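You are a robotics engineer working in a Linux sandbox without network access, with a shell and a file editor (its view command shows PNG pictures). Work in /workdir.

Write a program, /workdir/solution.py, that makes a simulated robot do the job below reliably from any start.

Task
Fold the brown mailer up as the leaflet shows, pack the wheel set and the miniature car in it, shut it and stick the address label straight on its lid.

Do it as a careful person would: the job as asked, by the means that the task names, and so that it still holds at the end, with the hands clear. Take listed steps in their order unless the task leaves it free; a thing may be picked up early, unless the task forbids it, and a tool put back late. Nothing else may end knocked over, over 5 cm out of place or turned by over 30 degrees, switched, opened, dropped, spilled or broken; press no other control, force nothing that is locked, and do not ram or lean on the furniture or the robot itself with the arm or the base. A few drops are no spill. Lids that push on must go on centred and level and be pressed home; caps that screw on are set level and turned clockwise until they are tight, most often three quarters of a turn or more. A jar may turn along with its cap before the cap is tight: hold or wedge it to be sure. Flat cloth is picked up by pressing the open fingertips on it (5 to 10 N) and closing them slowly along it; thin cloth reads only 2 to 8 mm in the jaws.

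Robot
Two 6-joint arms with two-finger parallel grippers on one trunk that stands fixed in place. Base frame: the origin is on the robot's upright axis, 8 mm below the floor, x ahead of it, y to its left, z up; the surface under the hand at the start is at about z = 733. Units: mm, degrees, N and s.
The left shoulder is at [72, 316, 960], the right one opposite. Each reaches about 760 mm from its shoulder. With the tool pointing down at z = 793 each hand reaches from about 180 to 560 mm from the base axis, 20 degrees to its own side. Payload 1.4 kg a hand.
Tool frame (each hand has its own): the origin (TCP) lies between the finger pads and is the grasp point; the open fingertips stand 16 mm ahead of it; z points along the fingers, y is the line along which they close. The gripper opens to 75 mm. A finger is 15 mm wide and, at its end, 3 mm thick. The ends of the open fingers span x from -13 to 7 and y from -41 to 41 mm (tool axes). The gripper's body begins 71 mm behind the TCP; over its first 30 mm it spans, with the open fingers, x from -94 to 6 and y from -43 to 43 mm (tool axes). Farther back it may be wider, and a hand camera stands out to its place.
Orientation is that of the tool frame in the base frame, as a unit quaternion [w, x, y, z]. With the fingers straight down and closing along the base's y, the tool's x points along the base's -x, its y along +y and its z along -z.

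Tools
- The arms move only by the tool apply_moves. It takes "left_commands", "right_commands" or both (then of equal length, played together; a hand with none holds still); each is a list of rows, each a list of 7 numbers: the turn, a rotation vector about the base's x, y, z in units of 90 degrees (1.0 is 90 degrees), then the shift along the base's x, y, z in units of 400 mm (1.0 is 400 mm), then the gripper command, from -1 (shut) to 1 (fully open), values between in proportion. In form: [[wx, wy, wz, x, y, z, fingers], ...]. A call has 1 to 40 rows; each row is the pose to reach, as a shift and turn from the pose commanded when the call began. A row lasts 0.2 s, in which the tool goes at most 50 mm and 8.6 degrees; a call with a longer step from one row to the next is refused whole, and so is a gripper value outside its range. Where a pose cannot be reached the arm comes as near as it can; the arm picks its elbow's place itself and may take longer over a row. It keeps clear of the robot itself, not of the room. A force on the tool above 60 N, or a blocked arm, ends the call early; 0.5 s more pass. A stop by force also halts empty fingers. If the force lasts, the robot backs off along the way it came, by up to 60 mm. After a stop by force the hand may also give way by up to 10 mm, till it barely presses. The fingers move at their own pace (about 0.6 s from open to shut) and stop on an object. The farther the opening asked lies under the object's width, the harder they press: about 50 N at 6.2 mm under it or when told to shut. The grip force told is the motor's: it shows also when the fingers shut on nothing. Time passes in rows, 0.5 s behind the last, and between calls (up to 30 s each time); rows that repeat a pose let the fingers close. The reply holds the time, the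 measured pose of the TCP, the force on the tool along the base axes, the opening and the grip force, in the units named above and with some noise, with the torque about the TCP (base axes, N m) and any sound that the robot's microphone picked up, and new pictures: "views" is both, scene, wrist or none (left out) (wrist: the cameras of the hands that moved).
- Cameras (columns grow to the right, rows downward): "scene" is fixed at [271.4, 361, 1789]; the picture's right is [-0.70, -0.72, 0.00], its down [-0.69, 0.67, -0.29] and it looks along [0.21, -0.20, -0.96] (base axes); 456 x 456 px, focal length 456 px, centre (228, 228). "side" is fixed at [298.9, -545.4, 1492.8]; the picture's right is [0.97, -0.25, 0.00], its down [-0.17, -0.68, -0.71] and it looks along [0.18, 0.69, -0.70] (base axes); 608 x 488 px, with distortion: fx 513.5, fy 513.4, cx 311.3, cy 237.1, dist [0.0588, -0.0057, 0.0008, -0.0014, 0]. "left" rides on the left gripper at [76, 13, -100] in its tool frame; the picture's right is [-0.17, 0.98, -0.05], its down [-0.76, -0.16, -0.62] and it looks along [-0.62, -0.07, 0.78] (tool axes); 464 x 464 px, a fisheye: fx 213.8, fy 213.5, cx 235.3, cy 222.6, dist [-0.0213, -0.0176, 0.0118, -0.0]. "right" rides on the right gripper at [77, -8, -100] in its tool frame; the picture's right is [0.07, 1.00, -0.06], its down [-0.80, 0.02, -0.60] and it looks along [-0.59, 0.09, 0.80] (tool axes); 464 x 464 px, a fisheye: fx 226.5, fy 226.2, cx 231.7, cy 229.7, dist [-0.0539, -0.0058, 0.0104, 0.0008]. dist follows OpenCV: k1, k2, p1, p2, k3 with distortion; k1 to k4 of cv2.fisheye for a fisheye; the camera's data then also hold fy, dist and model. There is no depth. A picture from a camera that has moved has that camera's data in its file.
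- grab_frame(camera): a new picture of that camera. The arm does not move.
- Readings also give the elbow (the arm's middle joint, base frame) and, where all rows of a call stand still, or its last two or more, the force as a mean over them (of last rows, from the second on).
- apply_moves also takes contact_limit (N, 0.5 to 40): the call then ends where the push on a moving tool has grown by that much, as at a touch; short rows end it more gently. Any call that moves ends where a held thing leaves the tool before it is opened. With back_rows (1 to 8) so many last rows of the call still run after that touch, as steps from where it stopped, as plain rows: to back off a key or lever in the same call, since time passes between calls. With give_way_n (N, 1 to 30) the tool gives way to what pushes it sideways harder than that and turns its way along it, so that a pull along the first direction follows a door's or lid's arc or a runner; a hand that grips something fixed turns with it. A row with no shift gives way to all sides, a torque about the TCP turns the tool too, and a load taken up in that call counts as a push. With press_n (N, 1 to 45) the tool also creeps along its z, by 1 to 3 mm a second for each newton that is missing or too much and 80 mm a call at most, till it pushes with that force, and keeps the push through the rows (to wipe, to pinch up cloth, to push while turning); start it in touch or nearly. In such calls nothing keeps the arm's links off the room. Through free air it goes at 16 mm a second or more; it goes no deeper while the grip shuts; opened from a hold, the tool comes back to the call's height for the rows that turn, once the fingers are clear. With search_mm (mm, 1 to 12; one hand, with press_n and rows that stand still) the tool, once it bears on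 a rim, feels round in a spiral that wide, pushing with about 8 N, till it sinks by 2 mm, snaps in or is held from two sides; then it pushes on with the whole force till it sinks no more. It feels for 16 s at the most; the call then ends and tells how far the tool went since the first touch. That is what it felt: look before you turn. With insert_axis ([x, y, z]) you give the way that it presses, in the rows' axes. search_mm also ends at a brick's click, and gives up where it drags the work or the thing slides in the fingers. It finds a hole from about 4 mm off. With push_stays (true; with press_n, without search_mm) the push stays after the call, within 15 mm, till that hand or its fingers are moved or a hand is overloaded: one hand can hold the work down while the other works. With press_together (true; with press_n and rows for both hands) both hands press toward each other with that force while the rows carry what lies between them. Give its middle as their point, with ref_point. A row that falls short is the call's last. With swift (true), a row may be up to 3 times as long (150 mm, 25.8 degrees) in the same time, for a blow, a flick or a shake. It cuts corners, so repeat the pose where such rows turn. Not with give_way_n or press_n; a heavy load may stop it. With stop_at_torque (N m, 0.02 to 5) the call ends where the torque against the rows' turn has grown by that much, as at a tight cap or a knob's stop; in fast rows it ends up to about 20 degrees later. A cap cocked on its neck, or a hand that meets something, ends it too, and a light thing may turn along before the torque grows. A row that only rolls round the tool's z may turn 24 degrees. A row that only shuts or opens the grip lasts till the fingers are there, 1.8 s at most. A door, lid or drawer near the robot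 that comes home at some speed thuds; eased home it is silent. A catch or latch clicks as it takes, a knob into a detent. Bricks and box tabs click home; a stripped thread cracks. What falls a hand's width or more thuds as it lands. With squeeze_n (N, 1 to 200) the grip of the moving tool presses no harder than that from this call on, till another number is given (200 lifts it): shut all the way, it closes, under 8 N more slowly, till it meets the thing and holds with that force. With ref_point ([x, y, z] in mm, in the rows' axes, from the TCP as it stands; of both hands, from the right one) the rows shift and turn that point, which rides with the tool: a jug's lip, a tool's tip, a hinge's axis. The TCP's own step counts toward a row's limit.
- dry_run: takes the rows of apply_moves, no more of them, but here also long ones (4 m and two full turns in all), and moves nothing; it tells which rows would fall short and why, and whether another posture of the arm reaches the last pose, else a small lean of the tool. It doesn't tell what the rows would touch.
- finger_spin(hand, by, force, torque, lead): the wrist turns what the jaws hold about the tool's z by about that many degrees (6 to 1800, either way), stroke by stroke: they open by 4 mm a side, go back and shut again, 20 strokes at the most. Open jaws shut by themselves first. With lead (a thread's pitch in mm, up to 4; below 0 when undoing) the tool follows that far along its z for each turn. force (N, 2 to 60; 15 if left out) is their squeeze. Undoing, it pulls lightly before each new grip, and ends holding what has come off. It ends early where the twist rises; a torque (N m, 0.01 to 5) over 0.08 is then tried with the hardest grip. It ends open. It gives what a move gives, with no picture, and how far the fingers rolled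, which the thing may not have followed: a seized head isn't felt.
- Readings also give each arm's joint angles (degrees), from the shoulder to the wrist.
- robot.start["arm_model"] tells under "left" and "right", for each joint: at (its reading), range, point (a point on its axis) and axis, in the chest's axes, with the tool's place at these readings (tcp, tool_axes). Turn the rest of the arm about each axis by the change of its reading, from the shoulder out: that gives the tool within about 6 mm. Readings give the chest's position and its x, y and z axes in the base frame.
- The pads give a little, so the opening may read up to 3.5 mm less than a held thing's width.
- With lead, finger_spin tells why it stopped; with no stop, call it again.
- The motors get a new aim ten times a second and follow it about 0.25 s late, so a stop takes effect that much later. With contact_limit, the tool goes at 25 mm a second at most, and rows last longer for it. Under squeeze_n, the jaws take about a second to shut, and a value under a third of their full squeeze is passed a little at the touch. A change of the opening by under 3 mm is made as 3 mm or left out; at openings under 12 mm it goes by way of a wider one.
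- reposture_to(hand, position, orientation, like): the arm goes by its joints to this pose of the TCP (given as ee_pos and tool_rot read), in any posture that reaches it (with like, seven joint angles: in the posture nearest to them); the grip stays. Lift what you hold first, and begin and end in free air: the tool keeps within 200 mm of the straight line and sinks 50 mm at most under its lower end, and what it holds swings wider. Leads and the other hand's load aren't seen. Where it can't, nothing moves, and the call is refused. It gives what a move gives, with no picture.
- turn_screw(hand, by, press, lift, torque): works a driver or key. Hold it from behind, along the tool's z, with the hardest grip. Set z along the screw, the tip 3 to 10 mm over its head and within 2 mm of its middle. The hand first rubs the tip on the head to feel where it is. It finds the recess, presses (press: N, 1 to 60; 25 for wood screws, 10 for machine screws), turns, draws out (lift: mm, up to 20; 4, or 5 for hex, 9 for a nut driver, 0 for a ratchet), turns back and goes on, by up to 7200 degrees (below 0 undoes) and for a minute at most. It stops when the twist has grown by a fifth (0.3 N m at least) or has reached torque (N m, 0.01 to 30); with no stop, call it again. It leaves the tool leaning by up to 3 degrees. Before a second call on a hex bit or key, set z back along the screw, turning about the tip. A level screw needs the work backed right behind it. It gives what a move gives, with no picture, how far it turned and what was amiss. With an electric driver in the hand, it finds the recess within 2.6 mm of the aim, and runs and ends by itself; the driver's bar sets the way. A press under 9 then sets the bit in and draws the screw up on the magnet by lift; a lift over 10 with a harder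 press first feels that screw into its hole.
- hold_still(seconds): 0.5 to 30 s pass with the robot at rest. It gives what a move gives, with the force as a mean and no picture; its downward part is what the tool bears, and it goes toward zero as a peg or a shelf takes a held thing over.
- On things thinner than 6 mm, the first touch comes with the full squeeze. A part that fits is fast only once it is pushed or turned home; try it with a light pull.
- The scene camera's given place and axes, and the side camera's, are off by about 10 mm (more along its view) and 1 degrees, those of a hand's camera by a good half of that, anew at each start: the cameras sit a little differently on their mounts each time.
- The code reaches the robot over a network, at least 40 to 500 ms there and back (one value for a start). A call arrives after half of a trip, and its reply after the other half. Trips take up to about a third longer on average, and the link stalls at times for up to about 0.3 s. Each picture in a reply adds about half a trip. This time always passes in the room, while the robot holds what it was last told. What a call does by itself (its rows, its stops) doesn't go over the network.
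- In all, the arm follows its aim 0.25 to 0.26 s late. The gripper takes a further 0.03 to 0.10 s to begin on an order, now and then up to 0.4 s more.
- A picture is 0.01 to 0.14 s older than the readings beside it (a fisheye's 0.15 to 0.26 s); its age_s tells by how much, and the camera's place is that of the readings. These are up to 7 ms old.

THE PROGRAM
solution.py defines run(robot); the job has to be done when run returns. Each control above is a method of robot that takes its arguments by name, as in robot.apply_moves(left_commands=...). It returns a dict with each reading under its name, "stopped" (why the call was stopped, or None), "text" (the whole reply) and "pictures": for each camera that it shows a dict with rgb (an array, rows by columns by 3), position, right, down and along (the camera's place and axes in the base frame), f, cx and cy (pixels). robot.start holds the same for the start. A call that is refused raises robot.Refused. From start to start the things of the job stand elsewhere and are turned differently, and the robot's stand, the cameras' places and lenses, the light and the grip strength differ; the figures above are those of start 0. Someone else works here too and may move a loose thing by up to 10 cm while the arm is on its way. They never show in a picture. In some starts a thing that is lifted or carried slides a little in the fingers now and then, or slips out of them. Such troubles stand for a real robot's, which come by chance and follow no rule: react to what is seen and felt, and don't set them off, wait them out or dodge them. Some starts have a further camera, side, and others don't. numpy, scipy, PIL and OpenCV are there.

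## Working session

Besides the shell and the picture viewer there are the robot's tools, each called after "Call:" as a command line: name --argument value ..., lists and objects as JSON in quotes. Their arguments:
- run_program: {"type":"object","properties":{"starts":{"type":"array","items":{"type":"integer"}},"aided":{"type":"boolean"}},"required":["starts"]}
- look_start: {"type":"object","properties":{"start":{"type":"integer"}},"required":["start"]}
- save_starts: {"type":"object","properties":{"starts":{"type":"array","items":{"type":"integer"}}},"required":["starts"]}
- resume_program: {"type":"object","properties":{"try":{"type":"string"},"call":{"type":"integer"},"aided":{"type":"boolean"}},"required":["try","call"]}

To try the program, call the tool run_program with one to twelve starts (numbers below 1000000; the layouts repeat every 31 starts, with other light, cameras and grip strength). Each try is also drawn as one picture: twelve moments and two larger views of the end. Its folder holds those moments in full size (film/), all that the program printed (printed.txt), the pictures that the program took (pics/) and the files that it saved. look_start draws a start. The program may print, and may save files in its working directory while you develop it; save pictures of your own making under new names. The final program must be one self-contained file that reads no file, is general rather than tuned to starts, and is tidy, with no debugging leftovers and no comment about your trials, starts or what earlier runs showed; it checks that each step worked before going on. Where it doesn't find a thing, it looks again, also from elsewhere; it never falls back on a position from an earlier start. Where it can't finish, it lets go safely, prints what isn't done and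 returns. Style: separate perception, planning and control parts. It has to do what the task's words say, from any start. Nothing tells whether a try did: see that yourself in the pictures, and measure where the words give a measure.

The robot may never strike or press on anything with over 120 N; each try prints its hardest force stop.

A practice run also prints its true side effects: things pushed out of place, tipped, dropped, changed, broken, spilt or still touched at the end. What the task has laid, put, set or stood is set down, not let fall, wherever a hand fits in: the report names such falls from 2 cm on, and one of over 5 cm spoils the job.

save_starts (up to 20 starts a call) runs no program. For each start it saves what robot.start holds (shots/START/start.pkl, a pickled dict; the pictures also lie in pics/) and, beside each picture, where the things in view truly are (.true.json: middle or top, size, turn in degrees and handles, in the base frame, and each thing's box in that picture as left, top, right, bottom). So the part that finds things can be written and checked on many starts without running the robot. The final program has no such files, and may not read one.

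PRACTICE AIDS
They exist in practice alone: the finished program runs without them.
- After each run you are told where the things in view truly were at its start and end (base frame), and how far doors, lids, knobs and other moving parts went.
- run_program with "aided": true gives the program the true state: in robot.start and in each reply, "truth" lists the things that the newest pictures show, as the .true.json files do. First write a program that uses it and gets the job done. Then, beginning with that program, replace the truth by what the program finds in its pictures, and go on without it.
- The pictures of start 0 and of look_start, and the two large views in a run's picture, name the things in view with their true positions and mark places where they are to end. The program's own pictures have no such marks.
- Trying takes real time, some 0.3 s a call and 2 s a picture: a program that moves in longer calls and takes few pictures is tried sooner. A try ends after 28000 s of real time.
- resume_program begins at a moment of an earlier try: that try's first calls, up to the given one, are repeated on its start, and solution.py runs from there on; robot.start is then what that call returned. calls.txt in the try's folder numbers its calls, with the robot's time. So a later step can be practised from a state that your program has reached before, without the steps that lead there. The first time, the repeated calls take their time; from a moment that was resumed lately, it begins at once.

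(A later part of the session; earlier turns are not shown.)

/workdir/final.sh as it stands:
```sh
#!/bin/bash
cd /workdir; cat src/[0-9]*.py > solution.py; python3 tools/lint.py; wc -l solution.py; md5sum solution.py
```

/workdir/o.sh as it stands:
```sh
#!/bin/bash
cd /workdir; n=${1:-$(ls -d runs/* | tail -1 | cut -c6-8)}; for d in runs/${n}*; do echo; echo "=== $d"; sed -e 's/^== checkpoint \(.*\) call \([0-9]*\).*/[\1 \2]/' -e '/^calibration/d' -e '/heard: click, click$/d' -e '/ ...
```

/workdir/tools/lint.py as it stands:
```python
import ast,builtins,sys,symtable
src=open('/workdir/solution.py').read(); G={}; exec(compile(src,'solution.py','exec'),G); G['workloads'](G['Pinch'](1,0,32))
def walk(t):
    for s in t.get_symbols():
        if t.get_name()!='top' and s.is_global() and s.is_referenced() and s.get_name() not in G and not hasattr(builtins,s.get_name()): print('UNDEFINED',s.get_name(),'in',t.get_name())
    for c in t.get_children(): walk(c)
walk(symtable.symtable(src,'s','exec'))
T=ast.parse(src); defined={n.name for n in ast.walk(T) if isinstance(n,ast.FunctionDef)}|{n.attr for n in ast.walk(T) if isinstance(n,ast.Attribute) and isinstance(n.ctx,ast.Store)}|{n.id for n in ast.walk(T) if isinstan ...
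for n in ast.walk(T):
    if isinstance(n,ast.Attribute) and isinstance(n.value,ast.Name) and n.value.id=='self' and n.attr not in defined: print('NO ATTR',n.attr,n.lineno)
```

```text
truly, at the start (base frame, mm): brown mailer middle [442.0, -12.0, 719.0], turned -100.0 degrees; wheel set middle [705.0, 207.0, 727.0], turned -59.0 degrees; brown mailer inside top [446.0, -13.0, 721.0], turned -100.0 degrees; miniature car middle [430.0, 376.0, 728.0], turned 141.0 degrees; address label middle [440.0, -373.0, 793.0], turned -86.0 degrees; brown mailer right front ear middle [341.0, -105.0, 719.0], turned to -0.0 degrees (shut 90.0, open 0.0); brown mailer right outer wall middle [422.0, -131.0, 719.0], turned to -0.0 degrees (shut 90.0, open 0.0); brown mailer right wall top middle [416.0, -165.0, 719.0], turned to 0.0 degrees (shut 90.0, open 0.0); brown mailer front wall middle [359.0, 2.0, 719.0], turned to 0.0 degrees (shut 90.0, open 0.0); brown mailer right inner wall middle [410.0, -199.0, 719.0], turned to 0.0 degrees (shut 90.0, open 0.0); brown mailer left front ear middle [378.0, 109.0, 719.0], turned to -0.0 degrees (shut 90.0, open 0.0); brown mailer right back ear middle [506.0, -134.0, 719.0], turned to 0.0 degrees (shut 90.0, open 0.0); brown mailer back wall middle [526.0, -27.0, 719.0], turned to -0.0 degrees (shut 90.0, open 0.0); brown mailer left wall top middle [469.0, 140.0, 719.0], turned to 0.0 degrees (shut 90.0, open 0.0); brown mailer left outer wall middle [463.0, 106.0, 719.0], turned to -0.0 degrees (shut 90.0, open 0.0); brown mailer left inner wall middle [474.0, 174.0, 719.0], turned to 0.0 degrees (shut 90.0, open 0.0)
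truly, at the end (base frame, mm): brown mailer middle [427.0, 95.0, 719.0], turned -90.0 degrees; wheel set middle [429.0, 73.0, 730.0], turned 1.0 degrees; brown mailer inside top [431.0, 95.0, 721.0], turned -90.0 degrees; miniature car middle [419.0, 133.0, 731.0], turned 179.0 degrees; address label middle [426.0, 95.0, 782.0], turned -91.0 degrees; lemon jelly jar middle [378.0, -688.0, 750.0], turned -66.0 degrees; label feeder middle [482.0, -370.0, 755.0], turned -86.0 degrees; grape jelly jar middle [479.0, -663.0, 750.0], turned -55.0 degrees; crate cover middle [109.0, 832.0, 797.0], its own corners [[-139.0, 521.0, 798.0], [361.0, 540.0, 797.0], [356.0, 1140.0, 797.0], [-143.0, 1121.0, 797.0]], 100% lying open; cherry jelly jar middle [445.0, -775.0, 750.0], turned -92.0 degrees; brown mailer left wall top middle [428.0, 181.0, 782.0], turned to 91.2 degrees (shut 90.0, open 0.0); brown mailer left front ear middle [398.0, 181.0, 750.0], turned to 89.5 degrees (shut 90.0, open 0.0); brown mailer left outer wall middle [428.0, 184.0, 751.0], turned to 89.6 degrees (shut 90.0, open 0.0); brown mailer left inner wall middle [428.0, 177.0, 751.0], turned to 88.2 degrees (shut 90.0, open 0.0); brown mailer left lid wing middle [429.0, 172.0, 757.0], turned to 90.3 degrees (shut 90.0, open 0.0)
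truly, parts that move: brown mailer right front ear turns from 90 (shut) to 0 (open) degrees: -0 at the start, -73.2 to 172 on the way, 89.5 at the end; brown mailer right outer wall turns from 90 (shut) to 0 (open) degrees: -0 at the start, -0.1 to 90.6 on the way, 89.6 at the end; brown mailer right wall top turns from 90 (shut) to 0 (open) degrees: 0 at the start, 0 to 98.1 on the way, 93.8 at the end; brown mailer front wall turns from 90 (shut) to 0 (open) degrees: 0 at the start, 0 to 159.6 on the way, 89.2 at the end; brown mailer right inner wall turns from 90 (shut) to 0 (open) degrees: 0 at the start, -0.4 to 106.7 on the way, 85.6 at the end; brown mailer left front ear turns from 90 (shut) to 0 (open) degrees: -0 at the start, -73.4 to 172 on the way, 89.5 at the end; brown mailer right back ear turns from 90 (shut) to 0 (open) degrees: 0 at the start, -57.6 to 169.5 on the way, 89.5 at the end; brown mailer back wall turns from 90 (shut) to 0 (open) degrees: -0 at the start, -0.2 to 154.7 on the way, 91.2 at the end

start 226: the program ran to its end; ended at 1361 s after 524 calls; force stops 0; side effects: none; picture: runs/132_start226/film.png
truly, at the start (base frame, mm): brown mailer middle [429.0, 7.0, 728.0], turned -118.0 degrees; wheel set middle [565.0, 249.0, 736.0], turned 174.0 degrees; brown mailer inside top [432.0, 5.0, 730.0], turned -118.0 degrees; miniature car middle [377.0, 277.0, 737.0], turned 66.0 degrees; address label middle [524.0, -388.0, 802.0], turned -67.0 degrees; brown mailer left front ear middle [406.0, 142.0, 728.0], turned to -0.0 degrees (shut 90.0, open 0.0); brown mailer front wall middle [354.0, 46.0, 728.0], turned to 0.0 degrees (shut 90.0, open 0.0); brown mailer left outer wall middle [485.0, 113.0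, 728.0], turned to -0.0 degrees (shut 90.0, open 0.0); brown mailer right front ear middle [304.0, -50.0, 728.0], turned to -0.0 degrees (shut 90.0, open 0.0); brown mailer left wall top middle [502.0, 143.0, 728.0], turned to 0.0 degrees (shut 90.0, open 0.0); brown mailer left inner wall middle [518.0, 174.0, 728.0], turned to 0.0 degrees (shut 90.0, open 0.0); brown mailer right wall top middle [356.0, -130.0, 728.0], turned to 0.0 degrees (shut 90.0, open 0.0); brown mailer right inner wall middle [340.0, -160.0, 728.0], turned to 0.0 degrees (shut 90.0, open 0.0); brown mailer right outer wall middle [373.0, -99.0, 728.0], turned to -0.0 degrees (shut 90.0, open 0.0); brown mailer left back ear middle [554.0, 63.0, 728.0], turned to 0.0 degrees (shut 90.0, open 0.0); brown mailer right back ear middle [452.0, -128.0, 728.0], turned to 0.0 degrees (shut 90.0, open 0.0)
truly, at the end (base frame, mm): brown mailer middle [435.0, 154.0, 728.0], turned -80.0 degrees; wheel set middle [433.0, 132.0, 739.0], turned -171.0 degrees; brown mailer inside top [439.0, 154.0, 730.0], turned -80.0 degrees; address label middle [433.0, 154.0, 791.0], turned -80.0 degrees; lemon jelly jar middle [247.0, -729.0, 759.0], turned -69.0 degrees; grape jelly jar middle [336.0, -744.0, 759.0], turned -120.0 degrees; peach jelly jar middle [434.0, -700.0, 759.0], turned -86.0 degrees; crate cover middle [203.0, 829.0, 806.0], its own corners [[-98.0, 570.0, 807.0], [396.0, 495.0, 806.0], [504.0, 1085.0, 806.0], [10.0, 1160.0, 806.0]], 100% lying open; brown mailer left wall top middle [421.0, 238.0, 792.0], turned to 90.0 degrees (shut 90.0, open 0.0); brown mailer left front ear middle [391.0, 232.0, 759.0], turned to 89.5 degrees (shut 90.0, open 0.0); cherry jelly jar middle [233.0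, -813.0, 759.0], turned -103.0 degrees; brown mailer left outer wall middle [420.0, 241.0, 760.0], turned to 89.6 degrees (shut 90.0, open 0.0); brown mailer left inner wall middle [421.0, 234.0, 761.0], turned to 89.4 degrees (shut 90.0, open 0.0); brown mailer left lid wing middle [424.0, 228.0, 766.0], turned to 94.3 degrees (shut 90.0, open 0.0); brown mailer left back ear middle [450.0, 242.0, 758.0], turned to 89.5 degrees (shut 90.0, open 0.0); mint jelly jar middle [322.0, -828.0, 759.0], turned -52.0 degrees
truly, parts that move: brown mailer left front ear turns from 90 (shut) to 0 (open) degrees: -0 at the start, -72.2 to 172 on the way, 89.5 at the end; brown mailer front wall turns from 90 (shut) to 0 (open) degrees: 0 at the start, 0 to 159.3 on the way, 89.2 at the end; brown mailer left outer wall turns from 90 (shut) to 0 (open) degrees: -0 at the start, -0.1 to 90.7 on the way, 89.6 at the end; brown mailer right front ear turns from 90 (shut) to 0 (open) degrees: -0 at the start, -72.2 to 172 on the way, 89.9 at the end; brown mailer left wall top turns from 90 (shut) to 0 (open) degrees: 0 at the start, 0 to 91.9 on the way, 90 at the end; brown mailer left inner wall turns from 90 (shut) to 0 (open) degrees: 0 at the start, -0.2 to 109.9 on the way, 89.4 at the end; brown mailer right wall top turns from 90 (shut) to 0 (open) degrees: 0 at the start, 0 to 98.2 on the way, 90.8 at the end; brown mailer right inner wall turns from 90 (shut) to 0 (open) degrees: 0 at the start, -0.3 to 109.6 on the way, 88.6 at the end

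start 227: the program ran to its end; ended at 1253 s after 496 calls; force stops 0; side effects: none; picture: runs/132_start227/film.png
truly, at the start (base frame, mm): brown mailer middle [396.0, -80.0, 716.0], turned -57.0 degrees; wheel set middle [470.0, 171.0, 724.0], turned 60.0 degrees; brown mailer inside top [400.0, -78.0, 718.0], turned -57.0 degrees; miniature car middle [594.0, 277.0, 725.0], turned -48.0 degrees; address label middle [545.0, -347.0, 790.0], turned -119.0 degrees; brown mailer front wall middle [325.0, -126.0, 716.0], turned to 0.0 degrees (shut 90.0, open 0.0); brown mailer right front ear middle [385.0, -217.0, 716.0], turned to -0.0 degrees (shut 90.0, open 0.0); brown mailer right outer wall middle [461.0, -181.0, 716.0], turned to -0.0 degrees (shut 90.0, open 0.0); brown mailer right wall top middle [480.0, -211.0, 716.0], turned to 0.0 degrees (shut 90.0, open 0.0); brown mailer left front ear middle [267.0, -34.0, 716.0], turned to -0.0 degrees (shut 90.0, open 0.0); brown mailer right inner wall middle [499.0, -239.0, 716.0], turned to 0.0 degrees (shut 90.0, open 0.0); brown mailer back wall middle [468.0, -34.0, 716.0], turned to -0.0 degrees (shut 90.0, open 0.0); brown mailer right back ear middle [525.0, -126.0, 716.0], turned to 0.0 degrees (shut 90.0, open 0.0); brown mailer left outer wall middle [331.0, 21.0, 716.0], turned to -0.0 degrees (shut 90.0, open 0.0); brown mailer left wall top middle [313.0, 50.0, 716.0], turned to -0.0 degrees (shut 90.0, open 0.0); brown mailer left back ear middle [408.0, 56.0, 716.0], turned to 0.0 degrees (shut 90.0, open 0.0)
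truly, at the end (base frame, mm): brown mailer middle [417.0, 98.0, 716.0], turned -89.0 degrees; wheel set middle [413.0, 78.0, 727.0], turned -180.0 degrees; brown mailer inside top [421.0, 98.0, 718.0], turned -89.0 degrees; miniature car middle [414.0, 134.0, 728.0], turned 1.0 degrees; address label middle [418.0, 99.0, 785.0], turned -89.0 degrees; lemon jelly jar middle [285.0, -743.0, 747.0], turned -65.0 degrees; crate cover middle [149.0, 809.0, 794.0], its own corners [[-136.0, 534.0, 795.0], [361.0, 488.0, 794.0], [434.0, 1083.0, 794.0], [-63.0, 1129.0, 794.0]], 100% lying open; grape jelly jar middle [374.0, -753.0, 747.0], turned -116.0 degrees; peach jelly jar middle [431.0, -715.0, 747.0], turned -140.0 degrees; cherry jelly jar middle [276.0, -827.0, 747.0], turned -99.0 degrees; brown mailer left wall top middle [416.0, 183.0, 780.0], turned to 90.1 degrees (shut 90.0, open 0.0); brown mailer left front ear middle [386.0, 183.0, 747.0], turned to 89.5 degrees (shut 90.0, open 0.0); label feeder middle [583.0, -368.0, 752.0], turned -119.0 degrees; brown mailer left outer wall middle [416.0, 187.0, 748.0], turned to 89.6 degrees (shut 90.0, open 0.0); mint jelly jar middle [365.0, -837.0, 747.0], turned -48.0 degrees; brown mailer left lid wing middle [415.0, 173.0, 760.0], turned to 94.1 degrees (shut 90.0, open 0.0)
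truly, parts that move: brown mailer front wall turns from 90 (shut) to 0 (open) degrees: 0 at the start, 0 to 159.4 on the way, 89.3 at the end; brown mailer right front ear turns from 90 (shut) to 0 (open) degrees: -0 at the start, -72.8 to 171.9 on the way, 89.6 at the end; brown mailer right outer wall turns from 90 (shut) to 0 (open) degrees: -0 at the start, -0.2 to 90.6 on the way, 89.6 at the end; brown mailer right wall top turns from 90 (shut) to 0 (open) degrees: 0 at the start, 0 to 98.2 on the way, 93.6 at the end; brown mailer left front ear turns from 90 (shut) to 0 (open) degrees: -0 at the start, -72.8 to 172 on the way, 89.5 at the end; brown mailer right inner wall turns from 90 (shut) to 0 (open) degrees: 0 at the start, -0.2 to 107.1 on the way, 85.7 at the end; brown mailer back wall turns from 90 (shut) to 0 (open) degrees: -0 at the start, -0.1 to 153.7 on the way, 91 at the end; brown mailer right back ear turns from 90 (shut) to 0 (open) degrees: 0 at the start, -54.2 to 166.7 on the way, 89.6 at the end

start 228: the program ran to its end; ended at 1458 s after 578 calls; force stops 0; side effects: none; picture: runs/132_start228/film.png
truly, at the start (base frame, mm): brown mailer middle [360.0, -154.0, 720.0], turned -109.0 degrees; wheel set middle [396.0, 145.0, 728.0], turned 57.0 degrees; brown mailer inside top [363.0, -155.0, 721.0], turned -109.0 degrees; miniature car middle [509.0, 190.0, 729.0], turned -18.0 degrees; address label middle [409.0, -500.0, 794.0], turned -131.0 degrees; brown mailer left front ear middle [316.0, -24.0, 720.0], turned to -0.0 degrees (shut 90.0, open 0.0); brown mailer left wall top middle [410.0, -7.0, 720.0], turned to 0.0 degrees (shut 90.0, open 0.0); brown mailer left outer wall middle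 [399.0, -40.0, 720.0], turned to -0.0 degrees (shut 90.0, open 0.0); brown mailer left inner wall middle [421.0, 25.0, 720.0], turned to 0.0 degrees (shut 90.0, open 0.0); brown mailer front wall middle [280.0, -126.0, 720.0], turned to 0.0 degrees (shut 90.0, open 0.0); brown mailer right outer wall middle [321.0, -267.0, 720.0], turned to -0.0 degrees (shut 90.0, open 0.0); brown mailer right wall top middle [310.0, -300.0, 720.0], turned to 0.0 degrees (shut 90.0, open 0.0); brown mailer right inner wall middle [298.0, -332.0, 720.0], turned to 0.0 degrees (shut 90.0, open 0.0); brown mailer right back ear middle [404.0, -283.0, 720.0], turned to 0.0 degrees (shut 90.0, open 0.0); brown mailer right front ear middle [245.0, -229.0, 720.0], turned to -0.0 degrees (shut 90.0, open 0.0); brown mailer back wall middle [440.0, -181.0, 720.0], turned to -0.0 degrees (shut 90.0, open 0.0)
truly, at the end (base frame, mm): brown mailer middle [410.0, 93.0, 720.0], turned -90.0 degrees; wheel set middle [406.0, 71.0, 731.0], turned 178.0 degrees; brown mailer inside top [414.0, 93.0, 721.0], turned -90.0 degrees; miniature car middle [407.0, 132.0, 732.0], turned 0.0 degrees; address label middle [410.0, 94.0, 782.0], turned -90.0 degrees; label feeder middle [442.0, -528.0, 756.0], turned -131.0 degrees; lemon jelly jar middle [218.0, -753.0, 750.0], turned -90.0 degrees; crate cover middle [191.0, 800.0, 797.0], its own corners [[-117.0, 550.0, 799.0], [375.0, 461.0, 797.0], [499.0, 1048.0, 797.0], [7.0, 1137.0, 798.0]], 100% lying open; grape jelly jar middle [303.0, -754.0, 750.0], turned -148.0 degrees; peach jelly jar middle [418.0, -745.0, 750.0], turned -52.0 degrees; cherry jelly jar middle [177.0, -842.0, 750.0], turned -104.0 degrees; brown mailer left wall top middle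 [410.0, 178.0, 783.0], turned to 89.4 degrees (shut 90.0, open 0.0); brown mailer left front ear middle [380.0, 178.0, 750.0], turned to 89.5 degrees (shut 90.0, open 0.0); jelly jar lid middle [366.0, -812.0, 724.0], turned -101.0 degrees; mint jelly jar middle [265.0, -859.0, 750.0], turned -53.0 degrees; brown mailer left outer wall middle [410.0, 182.0, 752.0], turned to 89.6 degrees (shut 90.0, open 0.0)
truly, parts that move: brown mailer left front ear turns from 90 (shut) to 0 (open) degrees: -0 at the start, -73.6 to 172 on the way, 89.5 at the end; brown mailer left wall top turns from 90 (shut) to 0 (open) degrees: 0 at the start, 0 to 94.1 on the way, 89.4 at the end; brown mailer left outer wall turns from 90 (shut) to 0 (open) degrees: -0 at the start, -0.2 to 90.7 on the way, 89.6 at the end; brown mailer left inner wall turns from 90 (shut) to 0 (open) degrees: 0 at the start, -0.3 to 110.4 on the way, 90 at the end; brown mailer front wall turns from 90 (shut) to 0 (open) degrees: 0 at the start, 0 to 159.7 on the way, 89.2 at the end; brown mailer right outer wall turns from 90 (shut) to 0 (open) degrees: -0 at the start, -0.1 to 90.6 on the way, 89.6 at the end; brown mailer right wall top turns from 90 (shut) to 0 (open) degrees: 0 at the start, 0 to 98.2 on the way, 92.9 at the end; brown mailer right inner wall turns from 90 (shut) to 0 (open) degrees: 0 at the start, 0 to 109.2 on the way, 86.4 at the end

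start 229: the program ran to its end; ended at 1235 s after 513 calls; force stops 0; side effects: none; picture: runs/132_start229/film.png
truly, at the start (base frame, mm): brown mailer middle [364.0, 28.0, 731.0], turned -102.0 degrees; wheel set middle [583.0, 152.0, 739.0], turned 135.0 degrees; brown mailer inside top [368.0, 27.0, 732.0], turned -102.0 degrees; miniature car middle [521.0, 295.0, 739.0], turned 24.0 degrees; address label middle [413.0, -444.0, 805.0], turned -90.0 degrees; brown mailer right inner wall middle [324.0, -157.0, 731.0], turned to 0.0 degrees (shut 90.0, open 0.0); brown mailer right wall top middle [331.0, -123.0, 731.0], turned to 0.0 degrees (shut 90.0, open 0.0); brown mailer right outer wall middle [338.0, -89.0, 731.0], turned to -0.0 degrees (shut 90.0, open 0.0); brown mailer right back ear middle [423.0, -96.0, 731.0], turned to 0.0 degrees (shut 90.0, open 0.0); brown mailer right front ear middle [259.0, -60.0, 731.0], turned to -0.0 degrees (shut 90.0, open 0.0); brown mailer right lid wing middle [507.0, -106.0, 731.0], turned to 0.0 degrees (shut 90.0, open 0.0); brown mailer back wall middle [447.0, 10.0, 731.0], turned to -0.0 degrees (shut 90.0, open 0.0); brown mailer front wall middle [281.0, 46.0, 731.0], turned to 0.0 degrees (shut 90.0, open 0.0); brown mailer lid middle [528.0, -8.0, 731.0], turned to -0.0 degrees (shut 90.0, open 0.0); brown mailer tuck flap middle [606.0, -25.0, 731.0], turned to -0.0 degrees (shut 90.0, open 0.0); label feeder middle [456.0, -444.0, 767.0], turned -90.0 degrees
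truly, at the end (base frame, mm): brown mailer middle [417.0, 96.0, 731.0], turned -90.0 degrees; wheel set middle [417.0, 74.0, 742.0], turned 178.0 degrees; brown mailer inside top [421.0, 96.0, 732.0], turned -90.0 degrees; miniature car middle [417.0, 130.0, 742.0], turned -2.0 degrees; address label middle [417.0, 97.0, 793.0], turned -90.0 degrees; grape jelly jar middle [222.0, -689.0, 761.0], turned -124.0 degrees; lemon jelly jar middle [135.0, -667.0, 761.0], turned -73.0 degrees; peach jelly jar middle [389.0, -648.0, 761.0], turned -106.0 degrees; label feeder middle [456.0, -444.0, 767.0], turned -90.0 degrees; jelly jar lid middle [304.0, -731.0, 735.0], turned -104.0 degrees; mint jelly jar middle [201.0, -771.0, 761.0], turned -56.0 degrees; cherry jelly jar middle [114.0, -749.0, 761.0], turned -107.0 degrees; jelly jar lid middle [286.0, -803.0, 735.0], turned -104.0 degrees; brown mailer left wall top middle [417.0, 181.0, 794.0], turned to 89.3 degrees (shut 90.0, open 0.0); brown mailer left front ear middle [387.0, 181.0, 761.0], turned to 89.5 degrees (shut 90.0, open 0.0); brown mailer left outer wall middle [417.0, 185.0, 763.0], turned to 89.6 degrees (shut 90.0, open 0.0)
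truly, parts that move: brown mailer right inner wall turns from 90 (shut) to 0 (open) degrees: 0 at the start, -0.5 to 107.4 on the way, 87.6 at the end; brown mailer right wall top turns from 90 (shut) to 0 (open) degrees: 0 at the start, 0 to 91.9 on the way, 91.7 at the end; brown mailer right outer wall turns from 90 (shut) to 0 (open) degrees: -0 at the start, -0.1 to 90.6 on the way, 89.6 at the end; brown mailer right back ear turns from 90 (shut) to 0 (open) degrees: 0 at the start, -54.7 to 167.8 on the way, 90 at the end; brown mailer right front ear turns from 90 (shut) to 0 (open) degrees: -0 at the start, -72.8 to 172 on the way, 90 at the end; brown mailer right lid wing turns from 90 (shut) to 0 (open) degrees: 0 at the start, 0 to 161.3 on the way, 93.9 at the end; brown mailer back wall turns from 90 (shut) to 0 (open) degrees: -0 at the start, -0 to 153.9 on the way, 91.2 at the end; brown mailer front wall turns from 90 (shut) to 0 (open) degrees: 0 at the start, 0 to 159.4 on the way, 89.2 at the end

start 230: the program ran to its end; ended at 1442 s after 587 calls; force stops 0; side effects: none; picture: runs/132_start230/film.png
truly, at the start (base frame, mm): brown mailer middle [559.0, 182.0, 733.0], turned 76.0 degrees; wheel set middle [706.0, 406.0, 740.0], turned -8.0 degrees; brown mailer inside top [555.0, 183.0, 734.0], turned 76.0 degrees; miniature car middle [394.0, 456.0, 740.0], turned 45.0 degrees; address label middle [549.0, -189.0, 806.0], turned -86.0 degrees; brown mailer left lid wing middle [371.0, 125.0, 733.0], turned to 0.0 degrees (shut 90.0, open 0.0); brown mailer tuck flap middle [318.0, 241.0, 733.0], turned to -0.0 degrees (shut 90.0, open 0.0); brown mailer lid middle [395.0, 222.0, 733.0], turned to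 -0.0 degrees (shut 90.0, open 0.0); brown mailer right lid wing middle [419.0, 319.0, 733.0], turned to 0.0 degrees (shut 90.0, open 0.0); brown mailer left back ear middle [452.0, 97.0, 733.0], turned to 0.0 degrees (shut 90.0, open 0.0); brown mailer left inner wall middle [514.0, -2.0, 733.0], turned to 0.0 degrees (shut 90.0, open 0.0); brown mailer back wall middle [476.0, 202.0, 733.0], turned to -0.0 degrees (shut 90.0, open 0.0); brown mailer left wall top middle [522.0, 32.0, 733.0], turned to 0.0 degrees (shut 90.0, open 0.0); brown mailer right back ear middle [503.0, 307.0, 733.0], turned to 0.0 degrees (shut 90.0, open 0.0); brown mailer left outer wall middle [531.0, 66.0, 733.0], turned to -0.0 degrees (shut 90.0, open 0.0); brown mailer right outer wall middle [587.0, 299.0, 733.0], turned to -0.0 degrees (shut 90.0, open 0.0)
truly, at the end (base frame, mm): brown mailer middle [419.0, 126.0, 733.0], turned -88.0 degrees; wheel set middle [417.0, 105.0, 743.0], turned 1.0 degrees; brown mailer inside top [423.0, 126.0, 734.0], turned -88.0 degrees; miniature car middle [420.0, 162.0, 743.0], turned 2.0 degrees; address label middle [420.0, 123.0, 795.0], turned -88.0 degrees; lemon jelly jar middle [500.0, -501.0, 763.0], turned -66.0 degrees; brown mailer left wall top middle [417.0, 211.0, 796.0], turned to 91.8 degrees (shut 90.0, open 0.0); brown mailer left front ear middle [386.0, 210.0, 763.0], turned to 89.5 degrees (shut 90.0, open 0.0); cherry jelly jar middle [571.0, -582.0, 763.0], turned -83.0 degrees; brown mailer left outer wall middle [417.0, 214.0, 764.0], turned to 89.6 degrees (shut 90.0, open 0.0); brown mailer left inner wall middle [417.0, 207.0, 764.0], turned to 87.6 degrees (shut 90.0, open 0.0); brown mailer left lid wing middle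 [418.0, 201.0, 770.0], turned to 93.6 degrees (shut 90.0, open 0.0); brown mailer left back ear middle [446.0, 211.0, 762.0], turned to 89.5 degrees (shut 90.0, open 0.0)
truly, parts that move: brown mailer left lid wing turns from 90 (shut) to 0 (open) degrees: 0 at the start, -6.1 to 161.4 on the way, 93.6 at the end; brown mailer tuck flap turns from 90 (shut) to 0 (open) degrees: -0 at the start, -53.2 to 125.7 on the way, 88.2 at the end; brown mailer lid turns from 90 (shut) to 0 (open) degrees: -0 at the start, -24 to 91.5 on the way, 91.4 at the end; brown mailer right lid wing turns from 90 (shut) to 0 (open) degrees: 0 at the start, 0 to 160.4 on the way, 92.8 at the end; brown mailer left back ear turns from 90 (shut) to 0 (open) degrees: 0 at the start, -57.3 to 166.4 on the way, 89.5 at the end; brown mailer left inner wall turns from 90 (shut) to 0 (open) degrees: 0 at the start, 0 to 110.2 on the way, 87.6 at the end; brown mailer back wall turns from 90 (shut) to 0 (open) degrees: -0 at the start, -0.1 to 154.7 on the way, 91.2 at the end; brown mailer left wall top turns from 90 (shut) to 0 (open) degrees: 0 at the start, 0 to 93.2 on the way, 91.8 at the end
```

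```bash
cd /workdir && ./final.sh >/dev/null; ./o.sh | grep -v '^label r\|l\[-15 \|r\[42 -71'
```

```text
=== runs/132_start221
table [227.3 445.2 722.8] 0 456.0 feeder [407.3 -380.8] -126 stations 420,40,10:1 450,60,-90:0 450,60,-90:1 450,60,-90:0 440,0,-90:0 410,100,-90:3
[survey 20]
 #38 wheel [605. 398.] 9 [78. 45.] err [-8.8 0.5] -1
[slide_blank 88][prise_edges 116][back_wall 150]
[front_wall 173][right_ears 215][left_ears 254]
#264 stopped in row 12 (left hand): the held thing left the tool
 #265 l[-76 30 20] e[4 9 15] F[4 8 -12] w29 lbe=92 lT=36 lO=90 lI=114 lfe=97
 #266 l[-85 30 20] e[11 10 15] F[0 4 -11] w28 lbe=89
 #267 l[-85 30 22] e[10 9 13] F[0 1 -4] w28 
 #268 l[-85 30 24] e[10 10 12] F[-1 -1 -2] w27 
 #274 l[-84 30 20] e[6 8 15] F[2 4 -10] w18 lT=44
 #275 l[-85 30 20] e[5 8 15] F[2 3 -10] w13 lT=47 lI=124
[left_wall 305]
 #325 r[76 30 20] e[5 -11 -9] F[0 0 -26] w28 
[right_wall 329][pack 389][crease_lid 442]
 #464 tuck l16 f105 e-1,-1 p-0.3| l27 f118 e-1,-1 p-0.6| l35 f120 e-1,-1 p-0.2| l44 f120 e-1,-1 p0.4| l67 f110 e0,3 p1.3|
[shut 474]
label l [0.4 -8.7 0. ]
[stick_label 492]
label l [-1.1 1.2 0.8]
[smooth_label 536]
=== runs/132_start222
table [197.8 474.1 722.5] 1 480.0 feeder [577.4 -240.9] -87 stations 400,20,10:1 420,80,-90:3 420,-20,-90:1 420,-20,-90:0 390,-60,-100:3 410,100,-90:3
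[survey 20][slide_blank 89][prise_edges 117][back_wall 151]
[front_wall 176][right_ears 218][left_ears 266][left_wall 295][right_wall 319][pack 372][crease_lid 425]
 #447 tuck l16 f106 e0,-0 p-0.3| l26 f119 e-0,-0 p-0.7| l34 f122 e0,0 p-0.3| l43 f122 e-0,0 p0.1| l70 f108 e-1,-0 p0.9|
[shut 457]
label l [1.5 -9. 0.4]
[stick_label 475]
label l [-0.3 4.1 0. ]
[smooth_label 519]
=== runs/132_start223
table [245.6 424.4 728.4] 4 480.0 feeder [606.5 -324.6] -108 stations 420,40,10:1 440,20,-90:0 440,20,-90:0 440,20,-90:0 440,20,-90:1 410,100,-90:3
[survey 20]
 #38 minia [572. 330.] 180 [75. 27.] err [6.6 -0.4] -2
[slide_blank 110][prise_edges 138][back_wall 172]
[front_wall 195][right_ears 237][left_ears 276][left_wall 296][right_wall 318][pack 362][crease_lid 415]
#437 stopped in row 2 (left hand): the held thing left the tool
 #438 tuck l15 f107 e1,-1 p-0.3| l27 f119 e-0,-2 p-0.8| l33 f125 e2,-2 p-0.5| l42 f125 e2,-1 p-0.2| l68 f112 e1,0 p0.4|
 #442 r[118 -25 100] e[2 1 -11] F[0 0 0] w0 
[shut 451]
label l [1.5 -7.5 0. ]
[stick_label 469]
label l [-0.4 1.1 0.7]
[smooth_label 513]
=== runs/132_start224
table [223. 577.2 720.3] 12 488.0 feeder [745.5 -26.3] -78 stations 430,40,10:1 440,0,-90:0 440,0,-90:0 440,0,-90:0 440,0,-90:0 410,100,-90:3
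[survey 20][slide_blank 70]
 #93 r[-45 -72 25] e[-4 18 -14] F[-2 -6 -34] w23 F=4
 #94 r[-45 -79 11] e[-1 31 -7] F[-1 -7 -27] w0 
[prise_edges 111][back_wall 145][front_wall 168][right_ears 210]
 #243 fit 0.80 [1 0 0] lbe=91(95)
[left_ears 249][left_wall 269][right_wall 291][pack 335][crease_lid 388]
#410 stopped in row 3 (left hand): the held thing left the tool
 #411 tuck l16 f108 e-0,-2 p-0.3| l27 f119 e-1,-1 p-0.7| l36 f122 e-1,-1 p-0.3| l45 f122 e-1,-1 p0.2| l69 f108 e0,0 p1.2|
[shut 424]
label l [2.2 -4.1 0.3]
[stick_label 442]
label l [0.8 1.5 0. ]
[smooth_label 486]
=== runs/132_start225
table [330.8 504.1 722. ] -8 532.0 feeder [476. -370.2] -84 stations 420,40,10:1 450,60,-90:0 450,60,-90:1 450,60,-90:1 440,0,-90:0 420,100,-90:3
[survey 20]
 #40 wheel [693. 208.] 120 [78. 57.] err [-9.4 0.5] -1
 #56 wheel [648. 350.] 4 [81. 45.] err [-6.4 -2.2] -1
 #63 fit 0.50 [-1 0 0]
 #71 fit 0.48 [-1 -1 0]
 #79 fit 0.48 [-1 0 -1]
[slide_blank 104]
 #132 fit 0.61 [2 4 0] F=11(17)
 #134 fit 0.62 [3 5 1] F=10(17)
[prise_edges 134][back_wall 168]
 #191 fit 0.59 [-1 0 -1]
 #193 fit 0.61 [-2 0 -1] rfe=-34(-39)
[front_wall 193][right_ears 235][left_ears 274]
 #291 l[-76 30 20] e[-4 -10 -11] F[-1 1 -26] w28 
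[left_wall 295][right_wall 317]
 #333 wheel [649. 350.] 4 [81. 46.] err [-6. -3.3] -1
[pack 370][crease_lid 423]
#443 stopped in row 2 (left hand): the held thing left the tool
#446 stopped in row 3 (left hand): the held thing left the tool
 #447 tuck l16 f104 e-0,-1 p-0.3| l29 f112 e-3,-1 p-0.7| l35 f118 e-0,-0 p-0.1| l44 f118 e0,-0 p0.3| l68 f106 e3,2 p1.2|
 #451 r[118 -25 100] e[2 0 -11] F[1 -1 0] w0 
[shut 460]
label l [1.1 -5.6 -0.8]
[stick_label 478]
label l [0.3 0.4 -0.3]
[smooth_label 522]
=== runs/132_start226
table [324. 426.1 727.4] -9 488.0 feeder [559.9 -369.3] -63 stations 420,40,10:1 450,40,-90:0 450,40,-90:1 450,40,-90:0 440,0,-90:0 430,160,-80:6
[survey 20][slide_blank 97]
 #120 r[-45 -72 25] e[-4 11 -10] F[0 -1 -38] w49 F=4
 #121 r[-45 -79 11] e[-2 33 -7] F[-1 -9 -27] w0 
[prise_edges 138][back_wall 172]
[front_wall 196][right_ears 238][left_ears 277][left_wall 296]
 #314 r[76 30 20] e[2 -9 -11] F[-1 0 -27] w28 
[right_wall 318][pack 371][crease_lid 424]
 #446 tuck l16 f105 e-0,-1 p-0.3| l28 f115 e-2,-1 p-0.7| l37 f118 e-2,-2 p-0.1| l46 f118 e-1,-1 p0.5| l69 f108 e-0,-0 p1.4|
[shut 456]
label l [-1.1 -5.7 0. ]
[stick_label 474]
label l [-0.4 -0.7 0.3]
[smooth_label 518]
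=== runs/132_start227
table [285.7 405.1 720.6] -6 476.0 feeder [571.1 -374.2] -120 stations 420,40,10:1 420,20,-90:1 420,20,-90:1 420,20,-90:0 420,20,-90:2 410,100,-90:3
[survey 20][slide_blank 88]
 #99 l[0 245 10] e[-2 10 4] F[-2 0 -8] w73 flap=11
[prise_edges 116][back_wall 150][front_wall 174][right_ears 216][left_ears 255][left_wall 274][right_wall 295][pack 339]
 #352 l[-35 85 149] e[4 -6 12] F[2 3 -3] w2 B=85 lW=-4 lid=-18 flap=112 moved[3 9 -2] t0
[crease_lid 392]
#414 stopped in row 3 (left hand): the held thing left the tool
 #415 tuck l15 f104 e1,1 p-0.3| l26 f115 e-1,1 p-0.8| l36 f118 e-2,-0 p-0.4| l45 f118 e-2,-0 p0.3| l70 f106 e0,-0 p1.3|
 #419 r[118 -25 100] e[3 0 -12] F[0 -1 3] w0 
[shut 428]
label l [4.1 -8.2 -0.1]
[stick_label 446]
label l [-0.7 1.2 0.4]
[smooth_label 490]
=== runs/132_start228
table [256.6 383.8 720.2] -5 456.0 feeder [442.4 -521.4] -129 stations 420,40,10:1 430,0,-90:0 430,0,-90:0 430,0,-90:0 430,0,-90:1 410,100,-90:3
[survey 20]
 #110 stroke [-135. 53.5] 14 [420. 40.] 10 -> [402. 14.] -3
[slide_blank 133]
 #142 l[0 236 23] e[-5 -3 -10] F[-3 1 -37] w41 flap=16
 #143 l[0 242 10] e[-4 -16 -8] F[-1 5 -27] w0 moved[0 9 0] t0
 #144 l[0 245 10] e[-3 12 3] F[-1 -2 -9] w74 flap=13
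[prise_edges 161]
Backing off: the fingers missed the flap
[back_wall 213]
[front_wall 236][right_ears 278]
 #311 fit 0.73 [0 -1 0] lfe=96(101)
[left_ears 317][left_wall 337][right_wall 359]
#371 stopped in row 10 (left hand): the held thing left the tool
Backing off: stopped in row 10 (left hand): the held thing left the tool; the commanded pose is now the measured one
[pack 421]
 #434 l[-35 85 149] e[2 -5 10] F[2 4 -3] w2 B=85 lW=-6 flap=113 lid=-19
[crease_lid 474]
#496 stopped in row 3 (left hand): the held thing left the tool
 #497 tuck l15 f109 e1,-2 p-0.3| l27 f118 e-1,-2 p-0.8| l35 f123 e0,-1 p-0.4| l44 f123 e0,-1 p0.0| l71 f105 e1,-2 p0.8|
[shut 510]
label l [2.5 -4.9 -0.4]
[stick_label 528]
label l [-1.1 0.7 0. ]
[smooth_label 572]
=== runs/132_start229
table [333.4 493.6 731.3] -19 480.0 feeder [443.4 -444.9] -87 stations 420,40,10:1 400,120,-90:15 450,0,-90:0 450,0,-90:0 400,-60,-100:3 410,100,-90:3
[survey 20]
 #56 wheel [666. 290.] 180 [81. 48.] err [-6.3 2.2] 0
 #64 fit 0.35 [2 -9 -1]
[slide_blank 89][prise_edges 117][back_wall 151]
 #174 fit 0.66 [0 -2 0] rfe=-34(-38)
[front_wall 174][right_ears 216][left_ears 264][left_wall 284]
 #293 fit 0.74 [1 0 0] rI=22(18)
[right_wall 307]
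 #323 wheel [667. 289.] 180 [82. 48.] err [-6.2 1.4] 0
[pack 360][crease_lid 413]
 #435 tuck l16 f105 e-1,-1 p-0.3| l25 f120 e0,-0 p-0.6| l33 f122 e0,0 p-0.3| l42 f121 e-0,0 p0.1| l69 f110 e-1,0 p1.0|
[shut 445]
label l [1.2 -9. -0.4]
[stick_label 463]
label l [-0.4 0.4 0. ]
[smooth_label 507]
=== runs/132_start230
table [272.8 616.8 733.9] 8 492.0 feeder [589.5 -197.3] -87 stations 440,80,0:16 440,120,-90:6 440,0,-90:0 440,0,-90:2 420,100,-80:6 420,120,-90:5
[survey 20]
 #66 stroke [77. 210.] 17 [540. 40.] -18 -> [536. 69.] -6
 #82 stroke [-77. 210.] 5 [440. 80.] 0 -> [492. 53.] -13
 #90 stroke [-77. 210.] 4 [440. 80.] 0 -> [477. 63.] -9
[slide_blank 129]
 #149 r[-45 -79 4] e[0 6 2] F[0 1 -5] w74 moved[0 6 -1] t0
 #152 r[-45 -72 25] e[-2 25 -21] F[1 -1 -28] w16 F=4
 #153 r[-45 -79 11] e[-3 37 -9] F[1 -8 -26] w0 
 #165 r[-45 -72 25] e[-4 -5 -10] F[0 4 -32] w59 F=33
[prise_edges 183][back_wall 217]
[front_wall 241][right_ears 283][left_ears 331][left_wall 352]
 #370 r[85 30 30] e[-5 0 -2] F[0 -1 2] w13 rI=103 rT=71 moved[0 0 0] t3
 #371 r[85 30 32] e[-4 0 -4] F[1 -2 3] w13 moved[0 0 0] t3
[right_wall 381][pack 434][crease_lid 487]
 #509 tuck l16 f109 e-0,-3 p-0.3| l26 f122 e1,-2 p-0.7| l34 f126 e3,-1 p-0.4| l43 f126 e3,-1 p-0.3| l66 f114 e2,2 p0.3|
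[shut 519]
label l [1.5 -8.2 -0.4]
[stick_label 537]
label l [2.7 1.8 0.3]
[smooth_label 581]
=== runs/132_start301
table [178.3 526.7 734.5] 18 360.0 feeder [443.2 -307.4] -108 stations 430,60,10:2 450,60,-90:0 450,20,-80:5 440,120,-90:2 440,0,-90:1 410,100,-90:4
[survey 20]
 #38 wheel [309. 502.] 39 [74. 66.] err [-9.2 5.9] 1
 #63 stroke [-135. -53.5] 8 [410. 60.] -74 -> [375. 46.] -100
 #85 fit 0.62 [5 1 0]
do | slide_blank | tries | <run_path>.Failure: the flat mailer could not be slid into place

=== runs/132_start305
table [208.1 587.8 714.7] 14 468.0 feeder [676.4 -195.7] -117 stations 430,60,10:3 490,-100,-100:5 450,-20,-90:0 450,-20,-90:0 450,-20,-90:2 420,100,-
[survey 20]
 #54 fit 0.63 [1 4 1]
 #65 stroke [-77. 210.] 6 [430. 60.] 10 -> [469. 29.] 1
 #71 fit 0.62 [-6 1 -2]
 #79 fit 0.63 [-7 1 -1]
[slide_blank 104][prise_edges 132][back_wall 166]
 #189 fit 0.65 [0 -2 -1] rfe=-37(-41)
[front_wall 189][right_ears 231]
 #273 fit 0.76 [0 -2 0] lfe=95(101)
[left_ears 279][left_wall 300]
 #309 fit 0.72 [-1 5 -1]
[right_wall 322][pack 366]
 #379 l[-35 85 149] e[4 -3 12] F[2 3 -3] w2 flap=109 lW=-6 lid=-15 B=85 moved[4 9 -2] t0
 #403 fit 0.68 [1 0 0] lW=88(92)
 #411 r[114 109 123] e[13 4 -2] F[-4 -3 0] w75 moved[-7 5 2] t0
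 #412 r[81 44 123] e[-12 -6 3] F[0 3 0] w62 
 #429 r[38 48 123] e[8 4 2] F[-3 1 -1] w17 rW=155 moved[-6 5 3] t0
[crease_lid 435]
 #457 tuck l17 f106 e-2,-2 p-0.3| l26 f119 e-1,-1 p-0.5| l34 f124 e0,-0 p-0.1| l43 f124 e0,-0 p0.3| l64 f114 e5,5 p1.1|
[shut 467]
label l [2.2 -12. 0. ]
label l [0.3 2.6 -0.4]
[stick_label 488]
label l [1.2 1.5 0. ]
[smooth_label 532]
```

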